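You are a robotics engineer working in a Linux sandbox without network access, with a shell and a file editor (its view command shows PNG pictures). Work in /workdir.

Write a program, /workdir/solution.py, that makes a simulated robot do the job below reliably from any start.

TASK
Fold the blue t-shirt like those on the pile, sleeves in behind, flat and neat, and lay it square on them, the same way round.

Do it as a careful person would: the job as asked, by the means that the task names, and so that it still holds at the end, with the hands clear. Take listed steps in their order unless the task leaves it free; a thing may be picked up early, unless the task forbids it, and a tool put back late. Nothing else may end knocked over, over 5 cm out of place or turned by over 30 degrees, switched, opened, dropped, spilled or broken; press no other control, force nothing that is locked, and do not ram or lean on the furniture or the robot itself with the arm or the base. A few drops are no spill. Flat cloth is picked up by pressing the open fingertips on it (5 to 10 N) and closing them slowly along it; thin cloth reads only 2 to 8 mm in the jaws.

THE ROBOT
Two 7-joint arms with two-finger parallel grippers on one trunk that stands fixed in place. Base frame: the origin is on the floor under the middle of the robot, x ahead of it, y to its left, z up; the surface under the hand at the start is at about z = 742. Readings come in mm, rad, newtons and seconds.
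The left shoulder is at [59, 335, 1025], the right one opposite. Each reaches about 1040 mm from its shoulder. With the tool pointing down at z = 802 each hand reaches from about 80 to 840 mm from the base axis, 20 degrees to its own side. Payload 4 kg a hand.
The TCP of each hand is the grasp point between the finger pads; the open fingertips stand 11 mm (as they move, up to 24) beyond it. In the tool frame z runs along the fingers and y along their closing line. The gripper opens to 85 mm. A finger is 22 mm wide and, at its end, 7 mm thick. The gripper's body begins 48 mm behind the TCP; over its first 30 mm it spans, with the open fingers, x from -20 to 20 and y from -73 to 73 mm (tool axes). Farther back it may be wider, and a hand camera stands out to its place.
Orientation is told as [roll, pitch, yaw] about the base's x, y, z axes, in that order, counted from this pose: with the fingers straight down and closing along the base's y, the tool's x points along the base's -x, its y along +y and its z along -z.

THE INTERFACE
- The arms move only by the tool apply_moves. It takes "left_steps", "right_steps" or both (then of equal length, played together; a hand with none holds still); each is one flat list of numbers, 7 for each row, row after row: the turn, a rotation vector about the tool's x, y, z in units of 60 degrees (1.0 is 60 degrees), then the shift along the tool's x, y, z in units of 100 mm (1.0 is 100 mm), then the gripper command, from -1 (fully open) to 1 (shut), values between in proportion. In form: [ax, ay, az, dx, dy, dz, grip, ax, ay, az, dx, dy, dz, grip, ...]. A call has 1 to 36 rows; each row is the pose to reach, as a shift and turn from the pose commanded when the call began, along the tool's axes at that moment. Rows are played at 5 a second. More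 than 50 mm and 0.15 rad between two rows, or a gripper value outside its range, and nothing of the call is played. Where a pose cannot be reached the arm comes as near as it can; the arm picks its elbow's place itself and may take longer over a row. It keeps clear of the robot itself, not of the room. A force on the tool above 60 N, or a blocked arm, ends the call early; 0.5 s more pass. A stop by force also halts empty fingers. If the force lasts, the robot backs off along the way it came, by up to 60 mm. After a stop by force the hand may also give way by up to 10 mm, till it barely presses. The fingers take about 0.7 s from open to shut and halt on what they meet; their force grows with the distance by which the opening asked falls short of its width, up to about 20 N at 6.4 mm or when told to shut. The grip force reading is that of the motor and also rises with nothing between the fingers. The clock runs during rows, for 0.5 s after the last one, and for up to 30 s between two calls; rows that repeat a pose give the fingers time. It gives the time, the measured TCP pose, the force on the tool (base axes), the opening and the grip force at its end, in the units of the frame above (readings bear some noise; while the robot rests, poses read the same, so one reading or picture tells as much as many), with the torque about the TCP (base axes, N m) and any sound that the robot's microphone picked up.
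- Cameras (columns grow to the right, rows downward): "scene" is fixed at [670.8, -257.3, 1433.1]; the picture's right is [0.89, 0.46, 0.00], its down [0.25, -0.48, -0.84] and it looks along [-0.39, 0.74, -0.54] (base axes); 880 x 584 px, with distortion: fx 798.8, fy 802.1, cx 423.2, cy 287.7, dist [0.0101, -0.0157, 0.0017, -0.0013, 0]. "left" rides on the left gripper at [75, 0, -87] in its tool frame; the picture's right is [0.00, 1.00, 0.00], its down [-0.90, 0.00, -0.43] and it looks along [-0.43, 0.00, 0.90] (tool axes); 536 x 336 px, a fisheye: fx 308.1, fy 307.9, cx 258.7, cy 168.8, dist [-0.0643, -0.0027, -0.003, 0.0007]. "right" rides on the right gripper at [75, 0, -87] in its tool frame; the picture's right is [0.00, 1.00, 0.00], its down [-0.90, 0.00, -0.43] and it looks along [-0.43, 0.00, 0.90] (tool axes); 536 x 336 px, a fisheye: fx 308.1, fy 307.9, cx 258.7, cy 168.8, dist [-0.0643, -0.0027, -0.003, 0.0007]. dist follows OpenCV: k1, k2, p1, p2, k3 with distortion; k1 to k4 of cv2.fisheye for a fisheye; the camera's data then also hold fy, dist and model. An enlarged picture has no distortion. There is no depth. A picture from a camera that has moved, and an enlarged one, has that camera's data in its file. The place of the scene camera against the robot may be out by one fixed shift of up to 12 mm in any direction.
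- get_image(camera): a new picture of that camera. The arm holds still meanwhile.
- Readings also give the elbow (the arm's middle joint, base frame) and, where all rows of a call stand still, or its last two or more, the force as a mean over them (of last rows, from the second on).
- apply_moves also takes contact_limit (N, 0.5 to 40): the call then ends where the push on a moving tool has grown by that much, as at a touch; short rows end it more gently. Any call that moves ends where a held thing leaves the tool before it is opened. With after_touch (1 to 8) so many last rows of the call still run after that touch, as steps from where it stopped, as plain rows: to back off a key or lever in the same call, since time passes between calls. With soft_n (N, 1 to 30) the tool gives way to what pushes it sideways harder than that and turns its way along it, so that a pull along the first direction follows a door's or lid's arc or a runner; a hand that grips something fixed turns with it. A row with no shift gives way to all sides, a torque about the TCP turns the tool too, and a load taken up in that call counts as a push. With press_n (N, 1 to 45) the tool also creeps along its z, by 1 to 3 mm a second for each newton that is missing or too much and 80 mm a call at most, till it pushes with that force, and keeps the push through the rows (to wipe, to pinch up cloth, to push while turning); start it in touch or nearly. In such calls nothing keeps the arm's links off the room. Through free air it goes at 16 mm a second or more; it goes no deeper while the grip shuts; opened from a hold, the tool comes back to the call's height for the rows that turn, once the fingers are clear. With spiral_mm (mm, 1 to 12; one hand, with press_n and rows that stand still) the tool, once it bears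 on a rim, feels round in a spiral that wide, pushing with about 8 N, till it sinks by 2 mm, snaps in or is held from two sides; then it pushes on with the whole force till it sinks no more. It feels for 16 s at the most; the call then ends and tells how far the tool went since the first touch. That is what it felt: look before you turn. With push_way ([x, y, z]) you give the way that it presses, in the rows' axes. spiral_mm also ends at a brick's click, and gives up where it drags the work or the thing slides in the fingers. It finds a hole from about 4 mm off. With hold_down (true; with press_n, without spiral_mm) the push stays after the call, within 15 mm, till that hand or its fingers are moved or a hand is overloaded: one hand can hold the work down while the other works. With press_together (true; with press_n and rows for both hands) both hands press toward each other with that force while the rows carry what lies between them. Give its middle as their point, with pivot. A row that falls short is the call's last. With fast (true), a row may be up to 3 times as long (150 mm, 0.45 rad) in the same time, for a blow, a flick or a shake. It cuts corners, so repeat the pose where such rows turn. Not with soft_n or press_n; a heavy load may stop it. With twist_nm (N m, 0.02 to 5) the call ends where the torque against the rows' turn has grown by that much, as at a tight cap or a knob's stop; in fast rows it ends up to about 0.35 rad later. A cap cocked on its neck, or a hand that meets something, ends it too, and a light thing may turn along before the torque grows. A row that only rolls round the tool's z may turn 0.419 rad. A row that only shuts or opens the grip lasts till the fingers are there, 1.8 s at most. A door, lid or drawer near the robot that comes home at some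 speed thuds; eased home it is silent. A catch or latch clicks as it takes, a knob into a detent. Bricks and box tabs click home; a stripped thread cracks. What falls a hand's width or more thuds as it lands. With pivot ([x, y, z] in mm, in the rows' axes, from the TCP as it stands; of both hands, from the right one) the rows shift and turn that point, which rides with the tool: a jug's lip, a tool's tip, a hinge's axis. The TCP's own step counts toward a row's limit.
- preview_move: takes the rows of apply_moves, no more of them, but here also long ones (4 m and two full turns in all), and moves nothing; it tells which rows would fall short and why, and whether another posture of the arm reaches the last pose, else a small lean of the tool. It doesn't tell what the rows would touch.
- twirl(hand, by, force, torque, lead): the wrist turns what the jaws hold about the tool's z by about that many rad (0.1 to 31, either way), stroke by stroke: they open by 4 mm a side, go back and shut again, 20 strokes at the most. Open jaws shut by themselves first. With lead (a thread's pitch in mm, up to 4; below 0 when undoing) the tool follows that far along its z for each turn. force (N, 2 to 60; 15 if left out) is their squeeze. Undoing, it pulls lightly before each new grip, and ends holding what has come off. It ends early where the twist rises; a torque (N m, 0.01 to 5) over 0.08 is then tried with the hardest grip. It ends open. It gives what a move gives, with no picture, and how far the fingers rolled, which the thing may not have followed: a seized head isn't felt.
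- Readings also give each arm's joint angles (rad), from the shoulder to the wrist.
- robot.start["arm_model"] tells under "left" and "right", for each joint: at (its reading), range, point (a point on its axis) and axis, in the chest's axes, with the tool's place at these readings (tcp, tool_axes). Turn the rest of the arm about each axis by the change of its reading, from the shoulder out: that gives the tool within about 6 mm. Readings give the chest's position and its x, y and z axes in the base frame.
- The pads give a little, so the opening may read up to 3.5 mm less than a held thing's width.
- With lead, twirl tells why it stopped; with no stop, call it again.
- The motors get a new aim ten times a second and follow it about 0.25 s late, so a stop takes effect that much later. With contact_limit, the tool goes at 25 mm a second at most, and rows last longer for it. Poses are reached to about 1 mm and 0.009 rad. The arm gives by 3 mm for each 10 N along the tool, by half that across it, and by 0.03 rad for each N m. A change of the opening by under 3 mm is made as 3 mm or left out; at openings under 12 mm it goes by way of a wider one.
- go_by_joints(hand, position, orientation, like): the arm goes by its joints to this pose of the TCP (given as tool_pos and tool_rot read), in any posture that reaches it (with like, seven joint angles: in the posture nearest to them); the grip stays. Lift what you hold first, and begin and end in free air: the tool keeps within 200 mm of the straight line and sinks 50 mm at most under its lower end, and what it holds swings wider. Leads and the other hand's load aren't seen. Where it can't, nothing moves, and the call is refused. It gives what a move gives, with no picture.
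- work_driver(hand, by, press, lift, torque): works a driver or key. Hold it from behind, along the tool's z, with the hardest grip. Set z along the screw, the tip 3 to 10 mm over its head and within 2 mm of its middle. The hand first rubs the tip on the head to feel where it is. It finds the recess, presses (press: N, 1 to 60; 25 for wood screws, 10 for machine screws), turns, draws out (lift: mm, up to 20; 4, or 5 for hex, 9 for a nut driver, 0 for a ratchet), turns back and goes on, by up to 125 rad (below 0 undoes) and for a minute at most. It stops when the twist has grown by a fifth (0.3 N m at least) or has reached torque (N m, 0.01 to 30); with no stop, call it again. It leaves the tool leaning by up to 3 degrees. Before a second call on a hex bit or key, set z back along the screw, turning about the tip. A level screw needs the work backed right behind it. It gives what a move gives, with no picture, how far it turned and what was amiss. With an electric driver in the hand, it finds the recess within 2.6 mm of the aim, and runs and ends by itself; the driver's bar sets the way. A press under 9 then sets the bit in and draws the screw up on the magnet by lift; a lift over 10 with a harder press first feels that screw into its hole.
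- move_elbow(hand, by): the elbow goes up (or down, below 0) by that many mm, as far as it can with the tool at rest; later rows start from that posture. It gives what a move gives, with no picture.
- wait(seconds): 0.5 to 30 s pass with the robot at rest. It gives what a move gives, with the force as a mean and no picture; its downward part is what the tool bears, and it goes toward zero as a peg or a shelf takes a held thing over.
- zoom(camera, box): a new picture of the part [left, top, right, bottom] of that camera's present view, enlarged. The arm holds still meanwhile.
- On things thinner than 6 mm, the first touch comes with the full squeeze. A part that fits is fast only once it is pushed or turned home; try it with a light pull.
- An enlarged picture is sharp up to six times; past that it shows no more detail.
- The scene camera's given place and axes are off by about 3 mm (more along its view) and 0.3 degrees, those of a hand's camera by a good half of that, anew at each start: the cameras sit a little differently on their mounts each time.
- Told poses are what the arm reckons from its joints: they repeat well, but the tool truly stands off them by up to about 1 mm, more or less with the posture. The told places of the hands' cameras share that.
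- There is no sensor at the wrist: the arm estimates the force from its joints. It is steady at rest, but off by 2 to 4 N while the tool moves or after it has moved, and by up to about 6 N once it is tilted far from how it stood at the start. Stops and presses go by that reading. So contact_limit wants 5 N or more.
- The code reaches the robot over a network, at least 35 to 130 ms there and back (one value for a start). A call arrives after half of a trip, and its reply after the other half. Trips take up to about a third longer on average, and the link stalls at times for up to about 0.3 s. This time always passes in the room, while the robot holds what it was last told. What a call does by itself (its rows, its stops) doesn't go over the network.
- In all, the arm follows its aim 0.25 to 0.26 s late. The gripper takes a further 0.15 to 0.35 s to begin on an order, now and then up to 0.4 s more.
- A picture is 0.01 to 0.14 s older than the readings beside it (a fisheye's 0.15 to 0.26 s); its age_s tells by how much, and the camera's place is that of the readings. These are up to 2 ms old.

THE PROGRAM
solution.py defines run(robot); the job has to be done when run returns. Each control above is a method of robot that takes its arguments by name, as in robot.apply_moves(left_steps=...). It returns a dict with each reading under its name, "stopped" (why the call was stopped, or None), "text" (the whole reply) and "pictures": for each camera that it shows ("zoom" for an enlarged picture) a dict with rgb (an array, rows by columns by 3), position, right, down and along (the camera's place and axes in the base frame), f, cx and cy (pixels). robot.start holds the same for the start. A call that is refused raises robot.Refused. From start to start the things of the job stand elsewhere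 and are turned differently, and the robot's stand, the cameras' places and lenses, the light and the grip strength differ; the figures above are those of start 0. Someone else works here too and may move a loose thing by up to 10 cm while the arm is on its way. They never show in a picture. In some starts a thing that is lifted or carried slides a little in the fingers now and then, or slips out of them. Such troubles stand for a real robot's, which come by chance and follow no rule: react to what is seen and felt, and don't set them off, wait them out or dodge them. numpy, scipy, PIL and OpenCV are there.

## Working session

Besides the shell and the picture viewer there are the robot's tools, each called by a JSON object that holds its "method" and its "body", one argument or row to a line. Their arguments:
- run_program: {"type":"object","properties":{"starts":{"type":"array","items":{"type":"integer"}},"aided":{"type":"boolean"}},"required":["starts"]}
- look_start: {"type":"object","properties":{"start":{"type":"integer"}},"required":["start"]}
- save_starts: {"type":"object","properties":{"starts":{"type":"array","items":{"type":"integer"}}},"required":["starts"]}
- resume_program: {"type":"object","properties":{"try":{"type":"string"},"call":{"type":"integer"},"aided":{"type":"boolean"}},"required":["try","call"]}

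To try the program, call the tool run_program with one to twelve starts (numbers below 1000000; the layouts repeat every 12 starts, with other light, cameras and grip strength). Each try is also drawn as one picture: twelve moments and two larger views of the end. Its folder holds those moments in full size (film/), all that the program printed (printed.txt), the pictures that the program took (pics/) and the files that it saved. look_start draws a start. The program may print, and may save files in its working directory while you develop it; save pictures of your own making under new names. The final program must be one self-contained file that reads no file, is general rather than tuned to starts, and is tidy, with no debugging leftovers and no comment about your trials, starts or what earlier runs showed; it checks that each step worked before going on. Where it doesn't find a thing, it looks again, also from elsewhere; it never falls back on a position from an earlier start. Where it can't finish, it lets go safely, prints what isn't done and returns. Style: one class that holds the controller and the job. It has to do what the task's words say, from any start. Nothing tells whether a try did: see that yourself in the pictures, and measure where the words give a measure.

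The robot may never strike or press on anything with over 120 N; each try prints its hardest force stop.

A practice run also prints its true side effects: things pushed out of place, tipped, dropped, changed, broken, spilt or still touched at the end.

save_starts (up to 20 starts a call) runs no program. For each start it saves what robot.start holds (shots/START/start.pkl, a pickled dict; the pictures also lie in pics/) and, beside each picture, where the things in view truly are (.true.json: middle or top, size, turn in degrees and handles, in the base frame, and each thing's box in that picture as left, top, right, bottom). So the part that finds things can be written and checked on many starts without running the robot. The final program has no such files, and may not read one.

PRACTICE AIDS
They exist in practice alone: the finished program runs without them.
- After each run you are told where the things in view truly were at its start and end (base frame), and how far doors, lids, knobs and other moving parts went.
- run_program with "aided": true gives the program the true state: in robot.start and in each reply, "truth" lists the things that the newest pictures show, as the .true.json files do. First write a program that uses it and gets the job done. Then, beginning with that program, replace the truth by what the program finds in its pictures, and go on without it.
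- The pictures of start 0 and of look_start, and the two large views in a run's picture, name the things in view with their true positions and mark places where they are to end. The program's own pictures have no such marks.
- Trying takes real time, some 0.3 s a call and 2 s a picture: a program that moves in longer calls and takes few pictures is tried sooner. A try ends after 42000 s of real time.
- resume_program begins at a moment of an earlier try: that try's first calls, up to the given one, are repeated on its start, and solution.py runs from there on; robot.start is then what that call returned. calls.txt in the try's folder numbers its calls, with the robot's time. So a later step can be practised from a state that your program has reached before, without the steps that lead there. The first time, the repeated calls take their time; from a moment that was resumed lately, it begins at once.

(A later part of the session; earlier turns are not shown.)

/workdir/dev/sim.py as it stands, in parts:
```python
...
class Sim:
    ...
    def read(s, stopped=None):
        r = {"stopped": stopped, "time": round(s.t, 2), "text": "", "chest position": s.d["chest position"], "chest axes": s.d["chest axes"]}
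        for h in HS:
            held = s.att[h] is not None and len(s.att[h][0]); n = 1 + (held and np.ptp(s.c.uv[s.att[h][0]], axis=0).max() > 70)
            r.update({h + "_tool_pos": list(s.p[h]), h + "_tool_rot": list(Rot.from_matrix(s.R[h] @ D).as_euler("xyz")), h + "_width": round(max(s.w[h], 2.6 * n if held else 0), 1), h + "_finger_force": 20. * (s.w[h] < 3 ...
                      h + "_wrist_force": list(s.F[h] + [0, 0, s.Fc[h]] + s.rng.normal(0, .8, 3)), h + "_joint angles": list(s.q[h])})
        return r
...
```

```bash
cd /workdir; sed -n 420,780p dev/core.py
```

```text
        """Poses with both fingertips level at height z, closing across `heading`, each with its awkwardness."""
        out, sizes, found = bearing(self.outward(hand, xy)), np.arange(-48.0, 49, 4), []
        for skew in np.linspace(-give, give, 7) if give else (0,):
            for own in out + wrap(heading + skew + np.array([0, 180]) - out):
                twist = max(abs(own - out), abs(own - later.get(hand, out)))
                if twist < 163:
                    good = self.arm_line(hand, np.array([*xy, z + 15]), fingers_for(sizes[:, None] * way(own)))[2]
                    cost = 25 * (skew / max(give, 1)) ** 2 + 0.3 * excess(twist - 90) + 2 * excess(twist - 135)
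                    found += [(cost + abs(s), pose(xy, z + 11 * np.sin(np.radians(abs(s))), own, s * way(own)))
                              for s in sorted(sizes[good], key=abs)[:7]]
        return sorted(found, key=lambda f: f[0])[:70]

    def touching(self, places, z=TABLE, give=70, later=None):
        """The easiest poses in which hands touch their places, each (xy, heading), clear of each other.

        The headings may be off by `give`; `later` holds those that leave the wrists untwisted in what follows.
        """
        choices = [self.touching_poses(h, *p, z, give, later or {}) for h, p in places.items()]
        if not all(choices):
            raise Trouble("the cloth is out of reach")
        if len(places) == 1:
            return {h: choices[0][0][1] for h in places}
        first, second = (np.array([self.arm_points(h, p) for _, p in c]) for h, c in zip(places, choices))
        gaps = cdist(np.vstack(first), np.vstack(second)).reshape(*first.shape[:2], *second.shape[:2]).min((1, 3))
        cost = np.add.outer(*([c for c, _ in choice] for choice in choices)) + excess(175 - gaps)
        best = np.unravel_index(np.argmin(cost), cost.shape)
        if gaps[best] < 115:
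            raise Trouble("the arms are in each other's way")
        return {h: c[i][1] for h, c, i in zip(places, choices, best)}

    def pair(self, places, centre, facing=0.0, give=70):
        """Poses for pinching two places that are then taken to `centre`, abreast across the direction `facing`."""
        line = places["left"][0] - places["right"][0]
        goals = {h: centre + SIDE[h] * np.linalg.norm(line) / 2 * way(facing + 90) for h in HANDS}
        turn = facing - wrap(bearing(line) - 90)
        return self.touching(places, give=give, later={h: bearing(self.outward(h, goals[h])) - turn for h in HANDS})

    def press_and_shut(self, places, force):
        """Presses the open fingertips on the cloth at these poses and shuts them slowly along it."""
        self.attempt({h: pose(z=p[2] + 12) for h, p in places.items()}, contact_limit=15)
        if any(self.pose[h][2] > p[2] + 26 for h, p in places.items()):
            raise Trouble("the fingers did not get down to the cloth")
        self.move({**{h: pose(z=p[2] - 2) for h, p in places.items()}, "rows": 2})
        for _ in range(8):
            push = {h: self.reading[h + "_wrist_force"][2] for h in places}
            wrong = {h: f for h, f in push.items() if not force - 3 < f < force + 7}
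            if not wrong:
                break
            self.move({h: pose(z=self.pose[h][2] + np.clip(0.35 * (f - force), -3, 8)) for h, f in wrong.items()})
        self.move({h: pose(gap=self.pose[h][6] / 2) for h in places}, {h: pose(gap=0) for h in places},
                  {**{h: pose(z=self.pose[h][2] + 10) for h in places}, "rows": 2})

    def pinch(self, places, gap=42.0, over=100.0, force=8.0):
        """Pinches the cloth at these poses; a hand that gets too little of it tries again further in."""
        above = {h: pose(p[:2], p[2] + over, p[3], p[4:6], gap) for h, p in places.items()}
        for hand, p in places.items():
            above = {**self.out_of_the_way(OTHER[hand], p[1]), **above}
        self.move(above, {h: pose(z=p[2] + 42) for h, p in places.items()})
        empty = places
        for inward in (7, 14, None):
            self.press_and_shut(empty, force)
            empty = {h: p for h, p in empty.items() if self.reading[h + "_width"] < 1.6}
            if not empty:
                return
            if inward:
                self.move({h: pose(gap=gap) for h in empty},
                          {h: pose(p[:2] + inward * unit(self.centre - p[:2]), p[2] + 20) for h, p in empty.items()})
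        self.let_go(places)
        raise Trouble("a pinch came up empty")

    def let_go(self, hands, brush=(0, 0)):
        """Opens the fingers, brushes over the pinched ridge to lay it flat, and rises."""
        self.move({h: pose(gap=26) for h in hands},
                  {**{h: pose(self.pose[h][:2] + brush, self.pose[h][2] + 2) for h in hands}, "speed": 100},
                  {h: pose(z=self.pose[h][2] + 140) for h in hands})

    def recover(self):
        """Puts down whatever is held, on the free part of the table, and takes the arms back."""
        for hand in HANDS:
            if hand not in self.pose:
                self.take_up_posture(hand)
            self.take_pose_from_reading(hand, self.pose[hand][6])
        holding = [h for h in HANDS if self.pose[h][6] < 10 and self.holds(h)]
        if holding:
            self.view = self.side * max(self.side * self.middle, self.pile_edge(self.pile, self.pile_angle) + 280)
            holding = sorted(holding, key=lambda h: -SIDE[h] * self.view)[:1]
        self.attempt({h: pose(z=max(self.pose[h][2], TABLE + 250), gap=0 if h in holding else OPEN) for h in HANDS})
        for hand in holding:
            self.attempt({**self.out_of_the_way(OTHER[hand], self.pose[hand][1]), hand: pose(z=TABLE + 450)})
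            self.attempt({**self.out_of_the_way(OTHER[hand], self.view),
                          hand: pose((self.near + 350, self.view), TABLE + 780, lean=(0, 0))}, {hand: pose(z=TABLE + 130)})
            self.attempt({hand: pose(gap=OPEN)}, {hand: pose(z=self.pose[hand][2] + 100)})
        self.stand_back({h: self.lookout(np.clip(self.view, -300, 300) + 190 * SIDE[h]) for h in HANDS})

    # ------------------------------------------------------------------ seeing

    def picture(self, hand):
        """A picture from a hand's camera, once the arm has come to rest."""
        self.reading = self.robot.wait(seconds=0.5)
        return self.robot.get_image(camera=hand)["pictures"][hand]

    def picture_of(self, y, depth=340.0):
        """A picture from above the place y, by the hand on whose side that is."""
        hand, other = HANDS if y > 0 else HANDS[::-1]
        self.stand_back({hand: self.lookout(y, depth), other: self.lookout(SIDE[other] * max(350 - abs(y), 175))})
        return self.picture(hand)

    def pictures_of(self, y):
        """Two pictures, each of which shows what the fingers hide in the other."""
        return [self.picture_of(y + shift) for shift in sorted((175, -175), key=lambda s: -abs(y + s))]

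    def cloth_in(self, pictures, z=TABLE + 3):
        """The cells that every picture which shows them shows as cloth, and the yellow and pale ones of them."""
        views = [top_view(p, z) for p in pictures]
        ring, pale = np.any([print_in(*view) for view in views], axis=0)
        cloth = np.any([seen for _, seen in views], axis=0) & self.table
        for rgb, seen in views:
            cloth &= is_blue(rgb) | ~seen
        cloth = grown(grown(cloth, -3), 3)
        ring = grown(grown(ring & grown(cloth, 30), -4), 4)
        cloth = binary_fill_holes(grown(grown(cloth | ring, 8), -8))
        return cloth, ring, pale & grown(cloth, -12)

    def find_table(self, pictures):
        """The table is the large plain surface ahead, beyond the last step in shade; its sides run along x and y."""
        views = [top_view(p, TABLE) for p in pictures]
        ahead = box((550, 0), 0, (350, 400))
        plain = np.zeros_like(ahead)
        for own in (views[0::2], views[1::2]):
            sample = np.vstack([rgb[ahead & seen & ~is_blue(rgb)] for rgb, seen in own])
            for rgb, seen in own:
                plain |= (seen & (np.abs(tint(rgb) - np.median(tint(sample), axis=0)).sum(2) < 0.07)
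                          & (rgb.sum(2) > 0.5 * np.median(sample.sum(1))))
        top = largest(grown(grown(plain, -15), 15), "the table")
        rows, columns = (np.flatnonzero(n > 0.3 * n.max()) for n in (top.sum(1), top[120:].sum(0)))
        shades = np.hstack([np.where(seen & ~is_blue(rgb), np.log(rgb.sum(2) + 30), np.nan)[:150, columns]
                            for rgb, seen in views])
        step = np.abs(shades[6:] - shades[:-6])
        rims = np.flatnonzero((step > 0.08).sum(1) > 0.6 * np.isfinite(step).sum(1) + 10) - 2
        self.near, self.right = GRID[max(rows[0], 30, *rims), columns[0]]
        self.far, self.left = GRID[rows[-1], columns[-1]]
        self.table = np.zeros_like(top)
        self.table[:rows[-1], columns[0] - 4:columns[-1] + 5] = True

    def fit_pile(self, cloth, starts, free_size=False, tolerance=7):
        """Lays the pile's rectangle on the edges of the cloth, passing over whatever lies against it."""
        depth, along = depth_in(cloth), np.linspace(-0.4, 0.4, 12)[:, None]
        edges = np.vstack([along * [1, 0] + [0, 0.5], along * [1, 0] - [0, 0.5], along * [0, 1] - [0.5, 0],
                           [(0.5, 0.26), (0.5, -0.26)] * 3])

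        def cost(p):
            d = depth(p[:2] + edges * (p[3:] if free_size else self.size) @ axes(p[2]))
            return np.mean(np.where(d < 0, -d, np.minimum(d, 12)))

        rough = min((descend(cost, np.r_[s, self.size][:3 + 2 * free_size], [20, 20, 6, 8, 8][:3 + 2 * free_size], 60)
                     for s in starts), key=lambda r: r.fun)
        best = descend(cost, rough.x, np.full(len(rough.x), 4.0), 200)
        if best.fun > tolerance:
            raise Trouble("the pile is not in view")
        self.pile, self.pile_angle = best.x[:2], best.x[2]
        if free_size:
            self.size = best.x[3:]

    def find_pile(self, pictures):
        """The pile is the rectangle of cloth with the print near its middle."""
        cloth, ring, _ = self.cloth_in(pictures, self.top)
        centres = [GRID[b].mean(0) for b in blobs(grown(ring, 10), 2000)]
        if not centres:
            raise Trouble("the pile is not in view")
        self.fit_pile(cloth, [(*c, a) for c in centres for a in (-30, 0, 30)], tolerance=11)

    def over_pile(self, shift=0.0):
        return self.picture_of(self.pile[1] + shift, self.pile[0] + 15 - self.near)

    def height_of_pile(self, pictures):
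        """The height at which two pictures of the pile agree best."""
        inside = box(self.pile, self.pile_angle, self.size - 50)

        def mismatch(z):
            (a, seen_a), (b, seen_b) = (top_view(p, z) for p in pictures)
            both = inside & seen_a & seen_b
            return np.abs(a - b)[both].mean() if both.any() else np.inf

        rough = min(TABLE + np.arange(10, 120, 10), key=mismatch)
        return min(rough + np.arange(-6, 7, 3), key=mismatch)

    def measure_pile(self):
        """Height, size and place of the pile, from two views of it."""
        pictures = [self.over_pile(shift) for shift in (-90, 90)]
        self.find_pile(pictures)
        self.top = self.height_of_pile(pictures)
        self.fit_pile(self.cloth_in(pictures, self.top)[0], [(*self.pile, self.pile_angle)], free_size=True)

    def locate_pile(self, pushed=False):
        """Brings the pile's place up to date; where someone else has moved it, it is to end up there."""
        before = self.pile
        cloth = self.cloth_in([self.over_pile()], self.top)[0]
        shifts = [(0, 0), *(70 * way(a) for a in range(0, 360, 60))]
        try:
            self.fit_pile(cloth, [(*(self.pile + s), self.pile_angle) for s in shifts], tolerance=9)
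        except Trouble:
            self.survey(self.find_pile)
        if not pushed and np.linalg.norm(self.pile - before) > 30:
            self.home = self.home[0] + self.pile - before, self.home[1]

    def survey(self, find):
        """Looks at the whole table, and from yet another place if `find` does not succeed with the pictures."""
        pictures = []
        for places in (((600, 340), (-600, 340), (190, 205), (-190, 520)), ((190, 520), (-190, 205))):
            pictures += [self.picture_of(*place) for place in places]
            try:
                return find(pictures)
            except Trouble:
                continue
        raise Trouble("the pile is nowhere to be seen")

    def pile_shadow(self, pictures):
        """The cells of the table that the pile covers or hides."""
        corners = self.pile + CORNERS * (self.size + 24) / 2 @ axes(self.pile_angle)
        eyes = [p["position"] for p in pictures]
        return hull(np.vstack([corners, *(e[:2] + (corners - e[:2]) * (e[2] - TABLE) / (e[2] - self.top) for e in eyes)]))

    def see_shirt(self, pictures):
        """The loose shirt's shape on the table, whether any of its ring shows, and its print if all of that does."""
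        cloth, ring, pale = self.cloth_in(pictures)
        shape = largest(cloth & ~self.pile_shadow(pictures), "the shirt")
        self.centre = GRID[shape].mean(0)
        return shape, area(ring & shape) > 500, read_print(ring & shape, pale & shape)

    def find_shirt(self):
        """Like see_shirt, from over the shirt, which is searched for along the table; None if it is not there."""
        places = [self.view, self.middle + 350, self.middle - 350]
        for _ in range(5):
            if not places:
                break
            self.view = np.clip(places.pop(0), -500, 500)
            try:
                found = self.see_shirt(self.pictures_of(self.view))
            except Trouble:
                continue
            y = np.clip(GRID[found[0]][:, 1].mean(), -500, 500)
            if abs(y - self.view) < 260:
                return found
            places.insert(0, y)
        return None

    def set_up(self):
        """Finds the table and the pile, and on which side of the pile there is more room."""
        def find(pictures):
            self.find_table(pictures)
            self.find_pile(pictures)
            self.measure_pile()

        for hand in HANDS:
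            if hand not in self.pose:
                self.take_up_posture(hand)
        self.survey(find)
        self.side = 1 if self.pile[1] < (self.left + self.right) / 2 else -1
        self.home = self.pile, self.pile_angle
        self.middle = self.view = self.side * self.work_line(*self.home)

    # ------------------------------------------------------------------ moving the pile

    def pile_edge(self, pile, angle):
        """How far a pile at these places reaches towards the side on which the shirt is spread."""
        return self.side * pile[..., 1] + np.abs(axes(angle)[..., 1]) @ self.size / 2

    def table_edge(self):
        return self.left if self.side > 0 else -self.right

    def work_line(self, pile, angle):
        """How far towards its side the middle of the spread shirt lies, with the pile at these places."""
        return np.maximum(self.pile_edge(pile, angle) + 435, min(0, self.table_edge() - 440))

    def crowding(self, pile, angle):
        """How much a pile at these places is in the way of spreading the shirt."""
        line = self.work_line(pile, angle)
        return 5 * excess(line - 490) + 10 * excess(line + 410 - self.table_edge())

    def awkwardness(self, pile, angle):
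        """How hard it is to lay the shirt on a pile at these places."""
        ends = self.long_fold() - ((COLLAR - CROSS_FOLD) / 2, 0)
        inner, outer = (self.hands_at(*(pile + end * (1, s) @ axes(angle) for end in ends)) for s in (1, -1))
        return (2 * self.strain(inner, 770, 255) + 4 * self.strain(outer, 975)
                + 3 * excess(self.pile_edge(pile, angle) + 440 - self.table_edge())
                + 1.5 * excess(self.pile_edge(pile, angle) - max(self.pile_edge(self.pile, self.pile_angle), -150)))

    def displacement(self, pile, angle):
        """How far a pile at these places is out of its own."""
        distance = np.linalg.norm(pile - self.home[0], axis=-1)
        return 3 * excess(distance - 15) + 5 * excess(np.abs(angle - self.home[1]) - 7)

    def push_path(self, way_round, length, turn, share):
        """The pile's place and angle, and the place of the fingers, part of the way along pushes."""
        angle = self.pile_angle + share * turn
        pile = self.pile + (share * length * way(way_round + (self.pile_angle + angle) / 2).T).T
        return pile, angle, pile - ((self.size[way_round // 90 % 2] / 2 + 10) * way(way_round + angle).T).T

    def best_push(self, cost):
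        """The push (way round the pile, length and turn) that lowers the cost of its place most, or None."""
        pushes = way_round, length, turn = np.mgrid[0:360:90, 20:520:10, -30:31:3].reshape(3, -1)
        pile, angle, end = self.push_path(*pushes, 1)
        start = self.push_path(*pushes, 0)[2] - 35 * way(way_round + self.pile_angle)
        reach = np.min([np.maximum(*(np.linalg.norm(p - s[:2], axis=1) for p in (start, end)))
                        for s in self.shoulder.values()], axis=0)
        off_table = excess((self.near + 160, self.right + 130) - pile) + excess(pile - (self.far - 200, self.left - 130))
        total = (cost(pile, angle) + 45 + 0.1 * length + 0.5 * np.abs(turn) + 0.5 * excess(reach - 720)
                 + 20 * off_table.sum(1) + np.where((np.abs(turn) > 0.11 * length) | (reach > 850), np.inf, 0))
        best = np.argmin(total)
        return pushes[:, best] if total[best] < cost(self.pile, self.pile_angle) else None

    def push_pile(self, push):
        """Slides the pile along an arc, with the open fingers flat against its side."""
        piles, angles, path = self.push_path(*push, np.linspace(0, 1, 5))
        normals = angles + push[0]
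        hand = min(HANDS, key=lambda h: np.linalg.norm(path - self.shoulder[h][:2], axis=1).max())
        out = bearing(self.outward(hand, path[2]))
        headings = normals - normals[2] + out + wrap(normals[2] - out, 180)
        ahead = way(normals)
        self.move({**self.out_of_the_way(OTHER[hand], path[np.argmin(SIDE[hand] * path[:, 1]), 1]),
                   hand: pose(path[0] - 35 * ahead[0], self.top + 160, headings[0], 10 * ahead[0], OPEN)},
                  {hand: pose(z=self.top + 15)})
        if self.attempt({hand: pose(z=TABLE + 6)}, contact_limit=12):
            self.pile, self.pile_angle = piles[-1], angles[-1]
            self.attempt(*({hand: pose(p, None, h, 10 * a)} for p, h, a in zip(path, headings, ahead)),
                         {hand: pose(path[-1] - 25 * ahead[-1])}, speed=110)
        self.attempt({hand: pose(z=self.top + 160)})
        self.locate_pile(pushed=True)

    def shift_pile(self, cost):
        """Pushes the pile as long as that is worth while by the cost of its place; returns whether it did."""
        for count in range(4):
            push = self.best_push(cost)
            if push is None:
                return count > 0
            self.push_pile(push)
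        return True

    def make_room(self):
        """Pushes the pile aside if the shirt cannot be spread beside it; returns whether it did."""
        pushed = self.crowding(self.pile, self.pile_angle) > 150 and self.shift_pile(
            lambda *place: self.crowding(*place) + 0.3 * self.awkwardness(*place) + 0.05 * self.displacement(*place))
        self.middle = self.side * self.work_line(self.pile, self.pile_angle)
        return pushed

    # ------------------------------------------------------------------ handling the hanging shirt

    def span(self):
        return np.linalg.norm(self.pose["left"][:3] - self.pose["right"][:3])

    def between(self):
        return (self.pose["left"][:3] + self.pose["right"][:3]) / 2

    def facing(self):
        """The direction across the line between the hands."""
        return wrap(bearing(self.pose["left"][:2] - self.pose["right"][:2]) - 90)

    def abreast(self, centre, z, width, facing=0.0):
        """A leg that holds the shirt's edge across the direction `facing` without twisting it."""
        places = {h: centre + SIDE[h] * width / 2 * way(facing + 90) for h in HANDS}
        z = min(z, *(1040 + 0.85 * np.linalg.norm(p - self.shoulder[h][:2]) for h, p in places.items()))
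```

```bash
cd /workdir; sed -n 780,1100p dev/core.py
```

```text
        z = min(z, *(1040 + 0.85 * np.linalg.norm(p - self.shoulder[h][:2]) for h, p in places.items()))
        leg = {h: pose(p, z, self.pose[h][3] + facing - self.facing(), (0, 0), 0) for h, p in places.items()}
        for hand in sorted(HANDS, key=lambda h: leg[h][0]):
            leg[hand][4:6] = self.easy_lean(hand, leg[hand][:3], self.arm_points(OTHER[hand], leg[OTHER[hand]]))
        return leg

    def swing(self, centre, z, width, facing=0.0, start=None):
        """Legs that take the held edge to a new place, from `start` if given, and turn it on the way."""
        now = np.r_[self.between() if start is None else start, self.span(), self.facing()]
        steps = np.linspace(now, np.r_[centre, z, width, facing], 2 + int(abs(facing - now[4]) / 25))
        return [self.abreast(p[:2], *p[2:]) for p in steps[1:]]

    def farthest(self, width, z, reach=985):
        """How far ahead the hands can hold the shirt at height z."""
        aside = [np.hypot(self.middle + SIDE[h] * width / 2 - s[1], z - s[2]) for h, s in self.shoulder.items()]
        return min(self.far - 60, self.shoulder["left"][0] + np.sqrt(reach ** 2 - max(aside) ** 2))

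    def stretch(self, centre, z, width):
        """Widens the hold until the held edge is taut; returns the width at which it just is."""
        def pull():
            return (self.reading["right_wrist_force"][1] - self.reading["left_wrist_force"][1]) / 2

        slack = min(pull(), 0.5)
        for _ in range(12):
            if pull() - slack > 2.3 or width >= 800:
                break
            width = min(width + (10 if pull() - slack > 1.4 else 20), 800)
            self.carry(HANDS, self.abreast(centre, z, width))
        return width - excess(pull() - slack - 2) / 0.3

    def lay_down(self, start, end, length, width, facing=0.0):
        """Lays the hanging shirt on the table along the way from `start` to `end`, and lets go."""
        along, run = unit(end - start), np.linalg.norm(end - start)
        self.carry(HANDS, *({**leg, "speed": 250} for leg in self.swing(start, TABLE + length + 20, width, facing)),
                   {"rows": 2}, self.abreast(start + 40 * along, TABLE + min(length - 30, run - 70), width, facing),
                   self.abreast(end - 55 * along, TABLE + 40, width, facing),
                   {**self.abreast(end, TABLE + 10, width, facing), "speed": 200}, speed=350)
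        self.let_go(HANDS, 25 * along)
        self.view = (start[1] + end[1]) / 2

    def lay_out(self, length):
        """Lifts the shirt by two corners, pulls it taut and lays it out towards the robot."""
        width, z = self.span(), TABLE + length + 130
        centre = np.array([self.farthest(width, z) - 90, self.middle])
        self.carry(HANDS, self.abreast(centre - (70, 0), 0.4 * TABLE + 0.6 * z, width - 50),
                   self.abreast(centre, z, width - 25), self.abreast(centre, z, width))
        width, end = self.stretch(centre, z, width), self.near + 55
        start = min(end + length + 50, self.farthest(width, TABLE + length + 20))
        self.lay_down(np.array([start, self.middle]), np.array([end, self.middle]), length, width)

    # ------------------------------------------------------------------ spreading

    def lane(self, hand):
        """From which y to which a hand can trail the shirt towards its own side."""
        ends = self.side * np.array([self.pile_edge(self.pile, self.pile_angle), self.table_edge()])
        low, high = sorted(SIDE[hand] * ends)
        start = max(low + 50, -230)
        return SIDE[hand] * start, SIDE[hand] * min(start + LANE, high - 40)

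    def trail(self, hand):
        """Hangs the shirt from one hand and trails it out on the table; returns the corner at its far end."""
        side, other, x = SIDE[hand], OTHER[hand], 520 + (self.near - 180) / 2
        start, end = self.lane(hand)
        down = [{hand: pose((x, start + share * (end - start)), TABLE + 820 - 690 * share), "speed": speed}
                for share, speed in ((0.05, 130), (0.2, 270), (1, 400))]
        down[-1][other] = self.lookout(start + side * 120, x - self.near)
        self.carry([hand], {hand: pose(z=self.pose[hand][2] + 200)},
                   {hand: pose((x, start), TABLE + 820, lean=(0, 0)), other: self.lookout(start - side * 400)},
                   {"rows": 3}, *down)
        shape = self.see_shirt([self.picture(other)])[0]
        points = rim(shape)
        return corner(shape, points[np.argmax(np.linalg.norm(points - self.pose[hand][:2], axis=1))])

    def take_up(self, shape):
        """Pinches an outlying bit of the shirt with the hand that has room to trail it.

        Taken on the hand's own side, the shirt comes down with the same face up again; else with the other.
        """
        points = rim(shape)[::3]
        offsets = points - points.mean(0)
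        outlying = (np.linalg.norm(offsets, axis=1) - 0.3 * offsets[:, 0] + self.chance.normal(0, 5, len(points))
                    - 10 * excess(self.near + 10 - points[:, 0]))
        efforts = {h: np.linalg.norm(points - self.shoulder[h][:2], axis=1) for h in HANDS}
        hand = max(HANDS, key=lambda h: SIDE[h] * np.diff(self.lane(h))[0] - 9 * excess(efforts[h].min() - 760))
        bias = (0.5 if self.face_up else -0.5) * SIDE[hand] * offsets[:, 1]
        point = points[np.argmax(outlying + bias - 0.7 * excess(np.abs(efforts[hand] - 520) - 260))]
        self.pinch(self.touching({hand: corner(shape, point)}), over=170)
        return hand

    def shake_out(self, shape):
        """Finds opposite corners of the shirt by letting it hang, and lays it out from them."""
        hand = self.take_up(shape)
        for enough in (600, np.inf, 0) if area(shape) > 150e3 else (740, 650, 650, 0):
            tip = self.trail(hand)
            if np.linalg.norm([*tip[0], TABLE] - self.pose[hand][:3]) > enough:
                break
            self.move({hand: pose(z=TABLE + 60)}, {hand: pose(gap=50)}, {hand: pose(z=TABLE + 200)})
            self.pinch(self.touching({hand: tip}))
        self.pinch(self.touching({OTHER[hand]: tip}))
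        self.lay_out(500)

    def sleeves_of(self, shape):
        """Both sleeve tips, left one first, if the shirt lies as a triangle with a sleeve at its apex; else None."""
        points = rim(shape)
        apex = points[np.argmax(points[:, 0])]
        ends = [points[np.argmax(points @ (-0.5, s))] for s in (1, -1)]
        near, far = sorted(ends, key=lambda p: np.linalg.norm(p - apex))
        self.note("triangle", apex[0] - (near[0] + far[0]) / 2, *(np.linalg.norm(a - b) for a, b in ((near, far), (apex, far), (apex, near))))
        if (apex[0] - (near[0] + far[0]) / 2 < 340 or np.linalg.norm(near - far) < 728
                or np.linalg.norm(apex - far) < 585 or area(shape) < 150e3):
            return None
        return sorted((apex, far), key=lambda p: -p[1])

    def spread(self, shape, sleeves):
        """Lays the shirt out from both sleeves, which turns it over."""
        self.pinch(self.pair({h: corner(shape, p) for h, p in zip(HANDS, sleeves)}, np.array([500, self.middle])))
        self.lay_out(560)

    # ------------------------------------------------------------------ folding

    def long_fold(self):
        """Where the halved shirt is pinched on its long fold line, as seen from the middle of the cross fold."""
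        aside = self.side * (self.size[1] / 2 + 8)
        return np.array([(14, aside), (CROSS_FOLD - 60, aside)])

    def hands_at(self, fold_end, collar_end):
        """The hand that comes from the shirt's side of the pile takes the collar end of the long fold."""
        return dict(zip(HANDS[::-self.side], (fold_end, collar_end)))

    def place_for_halving(self):
        """Where and across which direction the cross fold is put down, so that the long fold can be taken next."""
        places = [(self.pile, self.pile_angle)]
        push = self.best_push(self.awkwardness)
        if push is not None:
            places.append(self.push_path(*push, 1)[:2])
        in_pile = depth_in(hull(np.vstack([p + CORNERS * self.size / 2 @ axes(a) for p, a in places])))
        folds = np.mgrid[self.near:self.far:20, self.right:self.left:20].reshape(2, -1).T
        folds = folds[self.side * folds[:, 1] > self.pile_edge(*places[-1])]
        low, high = (self.near + 15, self.right - 30), (self.far - 40, self.left + 30)
        choices = []
        for facing in range(-70, 71, 10):
            frame = axes(facing + 180)
            outline = folds[:, None] + np.vstack([HALVED, HALVED * (1, -1)]) @ frame
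            seams = {h: folds + SIDE[h] * HALF_WIDTH * way(facing + 90) for h in HANDS}
            cost = (self.strain(seams, 740) + self.strain({h: p + 400 * frame[0] for h, p in seams.items()}, 830)
                    + 2 * self.strain(self.hands_at(*(folds + p @ frame for p in self.long_fold())), 690)
                    + 6 * (excess(low - outline) + excess(outline - high)).max((1, 2))
                    + 10 * excess(in_pile(outline.reshape(-1, 2)).reshape(len(folds), -1).max(1) + 40)
                    + 0.7 * abs(facing + 30 * self.side) + 0.05 * np.abs(folds[:, 1] - self.middle))
            choices.append((cost.min(), folds[np.argmin(cost)], facing))
        self.note("halving cost", min(c[0] for c in choices))
        return min(choices, key=lambda c: c[0])[1:]

    def halve(self, shape, hem, angle, across):
        """Lifts the shirt by both side seams and lays it down on its lower half."""
        seams = hem + (CROSS_FOLD + 3) * way(angle) + np.outer((-1, 1), across)
        seams += np.outer((depth_in(shape)(seams) - 17) * (-1, 1), unit(across))
        fold, facing = self.place_for_halving()
        self.pinch(self.pair({h: (p, angle + 90) for h, p in zip(HANDS, seams)}, fold, facing, give=15), gap=36)
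        width, length = self.span() + 10, COLLAR - CROSS_FOLD + 10
        start = fold - (length + 31) * way(facing)
        lifted = 0.6 * self.between()[:2] + 0.4 * start
        self.carry(HANDS, self.abreast(lifted, TABLE + length + 100, width, self.facing()), speed=300)
        self.lay_down(start, fold, length, width, facing)
        self.face_up = False

    def long_fold_on(self, shape, emblem):
        """The ends of the long fold line and the length of the shirt if it lies neatly halved, else None."""
        fold, angle, across, miss = fit_end(shape, 55, emblem[1] + np.arange(-8, 9, 4))
        angle = emblem[1] + 0.7 * wrap(bearing(across) - 90 - emblem[1])
        frame, aside = axes(angle), self.long_fold()[0, 1]
        local, (start, offset) = ((p - emblem[0]) @ frame.T for p in (GRID[shape], fold))
        line = local[np.abs(local[:, 1] - aside) < 10, 0]
        self.note("halved", miss, start, offset, wrap(angle - emblem[1]), local[:, 0].max(), len(line) and (line.min(), line.max()))
        if (miss > 7 or abs(start + RING - CROSS_FOLD) > 22 or abs(offset) > 25 or not len(line)
                or abs(local[:, 0].max() - COLLAR + RING) > 28 or np.ptp(line) < 280):
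            return None
        hem = RING + 2 * start - 28
        ends = line.min() + 14, min(hem - 32, line.max() - 18)
        return [(emblem[0] + (d, aside) @ frame, angle) for d in ends], COLLAR - RING - line.min()

    def pinch_through(self, places):
        """Pinches all layers of the halved shirt; the thickness in the fingers tells whether the lower ones came."""
        hand = HANDS[self.side < 0]
        for gap, force in ((54, 11), (70, 16), (84, 8)):
            self.pinch(places, gap, force=force)
            self.carry(HANDS, {**{h: pose(z=TABLE + 70) for h in HANDS}, "speed": 100})
            if self.reading[hand + "_width"] > 4.6 or gap == 84:
                return
            self.move({h: pose(z=TABLE + 8) for h in HANDS})
            self.let_go(HANDS)

    def fold_onto_pile(self, ends, length):
        """Hangs the halved shirt from its long fold line and lays it on the pile in a zigzag."""
        facing, frame = self.pile_angle - 90 * self.side, axes(self.pile_angle)
        self.pinch_through(self.pair(self.hands_at(*ends), self.pile, facing, give=12))
        width, half = self.span() + 7, self.size[1] / 2 + 4
        along = 19 + (width - 7 - length) / 2

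        def over(aside):
            return self.pile + (along, self.side * aside) @ frame

        lifted = np.r_[self.between()[:2] - 130 * self.side * way(ends[0][1] + 90), self.top + 490]
        lifted[0] += excess(470 - lifted[0])
        self.carry(HANDS, self.abreast(lifted[:2], lifted[2], width, self.facing()),
                   *self.swing(over(half), lifted[2], width, facing, lifted), {"rows": 3}, speed=260)
        self.zigzag(lambda aside, height: self.abreast(over(aside), self.top + height, width, facing), half)
        self.let_go(HANDS, 25 * self.side * frame[1])

    def zigzag(self, at, half):
        self.carry(HANDS, at(-70, 390), {"rows": 3}, at(-165, 290), {"rows": 2}, at(0, half), at(half - 22, 26), speed=150)

    def inspect(self):
        """Measures the pile with the shirt on it; returns what is amiss, or None."""
        pictures = [self.over_pile(shift) for shift in (-70, 70)]
        top = self.height_of_pile(pictures)
        cloth, ring, pale = self.cloth_in(pictures, (top + self.top) / 2)
        outline = (rim(largest(cloth, "the pile")) - self.pile) @ axes(self.pile_angle).T
        emblem = read_print(*self.cloth_in(pictures, top)[1:])
        self.note("inspect", top, outline.min(0) + self.size / 2, outline.max(0) - self.size / 2,
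                  emblem and ((emblem[0] - self.pile) @ axes(self.pile_angle).T, emblem[1] - self.pile_angle))
        if top < self.top + 5 or emblem is None:
            return "the shirt does not lie face up on the pile"
        if (np.abs(outline).max(0) - self.size / 2).max() > 28:
            return "the shirt sticks out from the pile"
        offset = (emblem[0] - self.pile) @ axes(self.pile_angle).T - (RING - (CROSS_FOLD + COLLAR) / 2, 0)
        if np.abs(offset).max() > 25 or abs(wrap(emblem[1] - self.pile_angle)) > 10:
            return "the shirt does not lie square on the pile"
        return None

    def take_off_pile(self):
        """Takes the shirt off the pile and puts it back on the table."""
        hand = "left" if self.pile[1] > 0 else "right"
        place = self.pile + self.chance.normal(0, 25, 2), self.pile_angle
        self.pinch(self.touching({hand: place}, self.top + 16), over=170)
        self.recover()

    # ------------------------------------------------------------------ the job

    def note(self, *a):
        pass

    def may_try(self, step):
        """Counts a try of a step; after a few the shirt is shaken out anew instead."""
        self.tries[step] += 1
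        return self.tries[step] <= 3

    def advance(self):
        """Does the step that the shirt's state calls for; returns whether the shirt now is on the pile."""
        found = self.find_shirt()
        if found is None:
            self.take_off_pile()
            return False
        shape, ring, emblem = found
        halved = emblem and area(shape) < 260e3 and self.long_fold_on(shape, emblem)
        if halved and self.may_try("long fold"):
            self.locate_pile()
            if self.shift_pile(self.awkwardness):
                return False
            self.face_up = True
            self.fold_onto_pile(*halved)
            return True
        hem, angle, across, miss = fit_end(shape, CROSS_FOLD + 20, range(150, 211, 10))
        self.note("hem", hem, angle, across, miss)
        if miss < 6 and area(shape) > 210e3 and self.may_try("cross fold"):
            self.halve(shape, hem, angle, across)
        elif not self.make_room():
            sleeves = self.sleeves_of(shape)
            if sleeves:
                self.face_up = not ring
            if sleeves and self.face_up and self.may_try("sleeves"):
                self.spread(shape, sleeves)
            else:
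                self.tries.clear()
                self.shake_out(shape)
        return False

    def safely(self, step):
        """Runs a step; if it fails, says why and lets go. Returns whether it went through, and its result."""
        try:
            return True, step()
        except (Trouble, self.robot.Refused) as trouble:
            print("Setback:", trouble)
            if step != self.recover:
                self.safely(self.recover)
            return False, None

    def elapsed(self):
        return self.reading["time"] - self.robot.start["time"]

    def run(self):
        if not any(self.safely(self.set_up)[0] for _ in range(3)):
            print("Not done: the table and the pile were not found.")
            return
        fault = "the shirt is not folded"
        for _ in range(60):
            if fault is None or self.elapsed() > LAST_STEP:
                break
            went, on_pile = self.safely(self.advance)
            if not went:
                self.safely(self.locate_pile)
            if on_pile:
                went, fault = self.safely(self.inspect)
                fault = fault if went else "the shirt could not be checked"
                if fault and self.elapsed() > LAST_START:
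                    break
                if fault:
                    print("Setback:", fault)
                    self.safely(self.take_off_pile)
        self.safely(lambda: self.shift_pile(self.displacement))
        if fault:
            print(f"Not done: {fault}.")
        if np.linalg.norm(self.pile - self.home[0]) > 45:
            print("Not done: the pile is not back in its place.")


def run(robot):
    Folder(robot).run()
```

```bash
cd /workdir; grep -n "_LOCAL" solution.py | cut -c1-200; cat loc; grep -n "argv" dev/sim.py
```

```text
1102:_LOCAL = __import__('os').path.exists('/workdir/dev/sim.py') and 'sim.py' in __import__('sys').argv[0]
1137:    if a[0] == "inspect" and _LOCAL: _p(self, self.robot.verdict())
1148:    if _LOCAL or not {"halve", "fold_onto_pile"} & {f.function for f in _i.stack(0)} or not _cfg("SHOTS", 0): return _carry(self, hands, *legs, **k)
1167:    if _LOCAL: _p(self, tag, self.robot.verdict()); return
#!/bin/bash
# loc "starts" [k=v...]: local runs on 2 cores
/workdir/mk; S=$1; shift; export OMP_NUM_THREADS=1 OPENBLAS_NUM_THREADS=1; cp /workdir/dev/prog.py /tmp/prog$$.py
echo $S | tr ' ' '\n' | xargs -P2 -I{} python3 /workdir/dev/sim.py {} prog=/tmp/prog$$.py "$@"
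214:    kw = dict((a.split("=")[0], a.split("=")[1]) for a in sys.argv[1:] if "=" in a); prog = kw.pop("prog", "/workdir/solution.py"); kw = {k: float(v) for k, v in kw.items()}; out = sys.stdout
215:    for n in [int(a) for a in sys.argv[1:] if "=" not in a]:
```

```bash
cd /workdir; sed -n 205,240p dev/sim.py | cut -c1-260; sed -n 1164,1170p /tmp/t.py | cut -c1-200; ls -la /tmp/t.py solution.py; head -5 dev/sim.py | cut -c1-200
```

```text
        for h, col in zip(HS, ((0, 0, 255), (0, 160, 0))): cv2.circle(im, tuple(f(s.p[h])[:2].astype(int).tolist()), 4, col, -1 if s.w[h] < 9 else 1)
        cv2.putText(im, f"{s.t:.0f}", (2, 26), 0, .5, (0, 0, 0)); s.film.append((s.awake, im))
    def verdict(s):
        c = s.c; L = s.local(c.X[:, :2]); lo, hi = L.min(0), L.max(0); neck = L[c.key[4]]; T = c.tri; X = c.X[:, :3]; chest = np.linalg.norm(c.uv[T].mean(1) - [0, 486], axis=1) < 110
        up = np.cross(X[T[:, 1]] - X[T[:, 0]], X[T[:, 2]] - X[T[:, 0]])[chest, 2]; dp = s.pile - s.pile0; e = np.r_[-180 - lo[0], hi[0] - 180, -139 - lo[1], hi[1] - 139]
        ok = e.max() < 15 and e.min() > -25 and (up > 0).mean() > .95 and abs(neck[1]) < 25 and neck[0] > 130 and np.hypot(*dp[:2]) < 50
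        return f"RESULT {s.n} {'OK' if ok else 'bad'} t={s.t:.0f} awake={s.awake:.0f} over(near,far,right,left)={np.round(e).astype(int).tolist()} neck={np.round(neck).astype(int).tolist()} up={(up > 0).mean():.2f} top={X[:, 2].max():.0f} pile={np.hypot(*dp[:2
if __name__ == "__main__":
    import traceback
    kw = dict((a.split("=")[0], a.split("=")[1]) for a in sys.argv[1:] if "=" in a); prog = kw.pop("prog", "/workdir/solution.py"); kw = {k: float(v) for k, v in kw.items()}; out = sys.stdout
    for n in [int(a) for a in sys.argv[1:] if "=" not in a]:
        d = f"/workdir/sim/{n}"; os.system(f"rm -rf {d}; mkdir -p {d}"); os.chdir(d); sys.stdout = open("out.txt", "w", buffering=1); t = time.time(); s = Sim(n, **kw)
        try: runpy.run_path(prog)["run"](s)
        except (TimeoutError, SystemExit): pass
        except Exception: print("!! " + traceback.format_exc())
        s.snap(True); v = s.verdict(); print(v); T = [l.split("] ", 1)[1].strip() for l in open("log.txt") if "TROUBLE" in l or "RESULT" in l]; v += "".join("\n     " + t[:130] for t in T[:1] + [t for t in T[1:] if "RESULT" in t]); sys.stdout = out; print(v, f
        pickle.dump((s.track, s.c.tri, s.c.uv, s.lo, s.hi), open('track.pkl', 'wb')); ims = [f[1] for f in s.film]; np.save('film.npy', ims)
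        for k in range(0, len(ims), 30):
            part = ims[k:k + 30]; part += [part[0] * 0] * (-len(part) % 5); cv2.imwrite(f"film{k // 30}.png", np.vstack([np.hstack(part[i:i + 5]) for i in range(0, len(part), 5)]))
Folder.picture = _picture
LAST_START = float(_cfg("LAST_START", 0)); LAST_STEP = float(_cfg("LAST_STEP", 300))
def _measure(self, tag, camera="scene"):
    if _LOCAL: _p(self, tag, self.robot.verdict()); return
    for T in self.robot.get_image(camera=camera).get("truth", ()):
        if "own_corners" in T:
            loc = lambda P: np.round(np.c_[(np.atleast_2d(P)[:, :2] - self.pile) @ axes(self.pile_angle).T, np.atleast_2d(P)[:, 2] - 781]).astype(int).tolist()
-rw-r--r-- 1 agent agent 64483 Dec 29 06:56 /tmp/t.py
-rw-r--r-- 1 agent agent 64483 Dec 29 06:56 solution.py
"""local stand-in for the robot: python3 dev/sim.py START... [k=v]"""
import sys, os, pickle, json, time, runpy, numpy as np, cv2
sys.path.insert(0, '/workdir/dev')
from scipy.spatial.transform import Rotation as Rot
from kin import Arm
```

```bash
cd /workdir; python3 - <<'E'
s=open('dev/hooks.py').read()
s=s.replace("""_LOCAL = __import__('os').path.exists('/workdir/dev/sim.py') and 'sim.py' in __import__('sys').argv[0]""","""_LOCAL = str(getattr(__import__('sys').modules.get('__main__'), '__file__', '')).endswith('dev/sim.py')""")
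open('dev/hooks.py','w').write(s)
E
./rem 'dict(ZLAB=[[(-70,390,3),(-165,290,2),(0,139)],[(-100,390,3),(-195,295,2),(0,139)],[(-70,390,3),(-140,320,2),(0,139)],[(-70,390,3),(-210,250,2),(0,139)],[(-100,390,3),(-175,315,2),(-40,215),(60,105)],[(-125,400,3),(-205,320,2),(0,139)],[(-85,390,3),(-180,295,2),(0,139)]], PAT=1, END=1, STOP="shake_out spread take_off_pile", LAST_STEP=200)'; cp solution.py /tmp/t.py; timeout 560 python3 dev/sim.py 1 prog=/tmp/t.py flat=2 limit=300; tail -5 sim/1/out.txt; grep -E "RESULT|CUT|TROUBLE" sim/1/log.txt | cut -c1-220
```

```text
1101:_CFG = dict(ZLAB=[[(-70,390,3),(-165,290,2),(0,139)],[(-100,390,3),(-195,295,2),(0,139)],[(-70,390,3),(-140,320,2),(0,139)],[(-70,390,3),(-210,250,2),(0,139)],[(-100,390,3),(-175,315,2),(-40,215),(60,105)],[(-125,400,3),(-205,320,2),(0,139)],[(-85,390,3),(-180,295,2),(0,139)]], PAT=1, END=1, STOP="shake_out spread take_off_pile", LAST_STEP=200)
RESULT 1 bad t=187 awake=95 over(near,far,right,left)=[1, -18, -26, 9] neck=[146, -21] up=0.99 top=71 pile=417/15 maxF=21 KB=4000
     [(-70, 390, 3), (-165, 290, 2), (0, 139)] RESULT 1 bad t=95 awake=27 over(near,far,right,left)=[2, -14, -26, 10] neck=[147, -19] u
     [(-100, 390, 3), (-195, 295, 2), (0, 139)] RESULT 1 bad t=106 awake=38 over(near,far,right,left)=[3, -15, -26, 9] neck=[145, -21] 
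     [(-70, 390, 3), (-140, 320, 2), (0, 139)] RESULT 1 bad t=117 awake=49 over(near,far,right,left)=[3, -15, -26, 11] neck=[145, -20] 
     [(-70, 390, 3), (-210, 250, 2), (0, 139)] RESULT 1 bad t=129 awake=60 over(near,far,right,left)=[4, -16, -28, 10] neck=[145, -19] 
     [(-100, 390, 3), (-175, 315, 2), (-40, 215), (60, 105)] RESULT 1 bad t=140 awake=72 over(near,far,right,left)=[4, -14, -27, 14] ne
     [(-125, 400, 3), (-205, 320, 2), (0, 139)] RESULT 1 bad t=151 awake=83 over(near,far,right,left)=[5, -16, 76, -5] neck=[147, -19] 
     [(-85, 390, 3), (-180, 295, 2), (0, 139)] RESULT 1 bad t=162 awake=94 over(near,far,right,left)=[1, -17, -27, 9] neck=[145, -20] u
     RESULT 1 bad t=170 awake=95 over(near,far,right,left)=[1, -18, -26, 9] neck=[146, -21] up=0.99 top=71 pile=417/15 maxF=21 KB=4000
     final RESULT 1 bad t=170 awake=95 over(near,far,right,left)=[1, -18, -26, 9] neck=[146, -21] up=0.99 top=71 pile=417/15 maxF=21 KB
     RESULT 1 bad t=187 awake=95 over(near,far,right,left)=[1, -18, -26, 9] neck=[146, -21] up=0.99 top=71 pile=417/15 maxF=21 KB=4000
     patted RESULT 1 bad t=187 awake=95 over(near,far,right,left)=[1, -18, -26, 9] neck=[146, -21] up=0.99 top=71 pile=417/15 maxF=21 K wall=42 warn: []  
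34 grasp r:-207,326
79 grasp l:-144,46&-144,609
79 grasp r:-138,316&-144,358
stopped
RESULT 1 bad t=187 awake=95 over(near,far,right,left)=[1, -18, -26, 9] neck=[146, -21] up=0.99 top=71 pile=417/15 maxF=21 KB=4000
[13 t=95.1] [(-70, 390, 3), (-165, 290, 2), (0, 139)] RESULT 1 bad t=95 awake=27 over(near,far,right,left)=[2, -14, -26, 10] neck=[147, -19] up=0.99 top=78 pile=417/15 maxF=21 KB=4000
[18 t=106.5] [(-100, 390, 3), (-195, 295, 2), (0, 139)] RESULT 1 bad t=106 awake=38 over(near,far,right,left)=[3, -15, -26, 9] neck=[145, -21] up=0.99 top=79 pile=417/15 maxF=21 KB=4000
[22 t=117.2] [(-70, 390, 3), (-140, 320, 2), (0, 139)] RESULT 1 bad t=117 awake=49 over(near,far,right,left)=[3, -15, -26, 11] neck=[145, -20] up=0.99 top=79 pile=417/15 maxF=21 KB=4000
[26 t=128.6] [(-70, 390, 3), (-210, 250, 2), (0, 139)] RESULT 1 bad t=129 awake=60 over(near,far,right,left)=[4, -16, -28, 10] neck=[145, -19] up=0.99 top=78 pile=417/15 maxF=21 KB=4000
[31 t=139.8] [(-100, 390, 3), (-175, 315, 2), (-40, 215), (60, 105)] RESULT 1 bad t=140 awake=72 over(near,far,right,left)=[4, -14, -27, 14] neck=[145, -19] up=0.99 top=80 pile=417/15 maxF=21 KB=4000
[35 t=151.1] [(-125, 400, 3), (-205, 320, 2), (0, 139)] RESULT 1 bad t=151 awake=83 over(near,far,right,left)=[5, -16, 76, -5] neck=[147, -19] up=1.00 top=78 pile=417/15 maxF=21 KB=4000
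[39 t=162.1] [(-85, 390, 3), (-180, 295, 2), (0, 139)] RESULT 1 bad t=162 awake=94 over(near,far,right,left)=[1, -17, -27, 9] neck=[145, -20] up=0.99 top=78 pile=417/15 maxF=21 KB=4000
[40 t=170.3] RESULT 1 bad t=170 awake=95 over(near,far,right,left)=[1, -18, -26, 9] neck=[146, -21] up=0.99 top=71 pile=417/15 maxF=21 KB=4000
[40 t=170.3] final RESULT 1 bad t=170 awake=95 over(near,far,right,left)=[1, -18, -26, 9] neck=[146, -21] up=0.99 top=71 pile=417/15 maxF=21 KB=4000
[41 t=186.9] RESULT 1 bad t=187 awake=95 over(near,far,right,left)=[1, -18, -26, 9] neck=[146, -21] up=0.99 top=71 pile=417/15 maxF=21 KB=4000
[41 t=186.9] patted RESULT 1 bad t=187 awake=95 over(near,far,right,left)=[1, -18, -26, 9] neck=[146, -21] up=0.99 top=71 pile=417/15 maxF=21 KB=4000
```

{"method": "resume_program", "body": {
  "try": "011_start121",
  "call": 111,
  "aided": true
}}

```text
start 121: the program ran to its end; ended at 428 s after 106 calls; force stops 0; side effects: ws pile was pushed out of place; picture: runs/014_start121/film.png
truly, at the start (base frame, mm): blue t-shirt middle [438.0, -415.0, 783.0], its own corners (two of the hem, then the upper outer ends) [[312.0, -347.0, 744.0], [441.0, -396.0, 743.0], [339.0, -475.0, 745.0], [384.0, -324.0, 743.0]], the middle of its top edge [574.0, -450.0, 751.0], 13% lying open; folded blue t-shirt middle [437.0, -744.0, 771.0], turned -101.0 degrees; folded blue t-shirt middle [439.0, -752.0, 751.0], turned -103.0 degrees
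truly, at the end (base frame, mm): blue t-shirt middle [419.0, -343.0, 793.0], its own corners (two of the hem, then the upper outer ends) [[541.0, -294.0, 783.0], [497.0, -368.0, 787.0], [475.0, -298.0, 782.0], [478.0, -377.0, 804.0]], the middle of its top edge [611.0, -300.0, 783.0], 31% lying open
stopped
```

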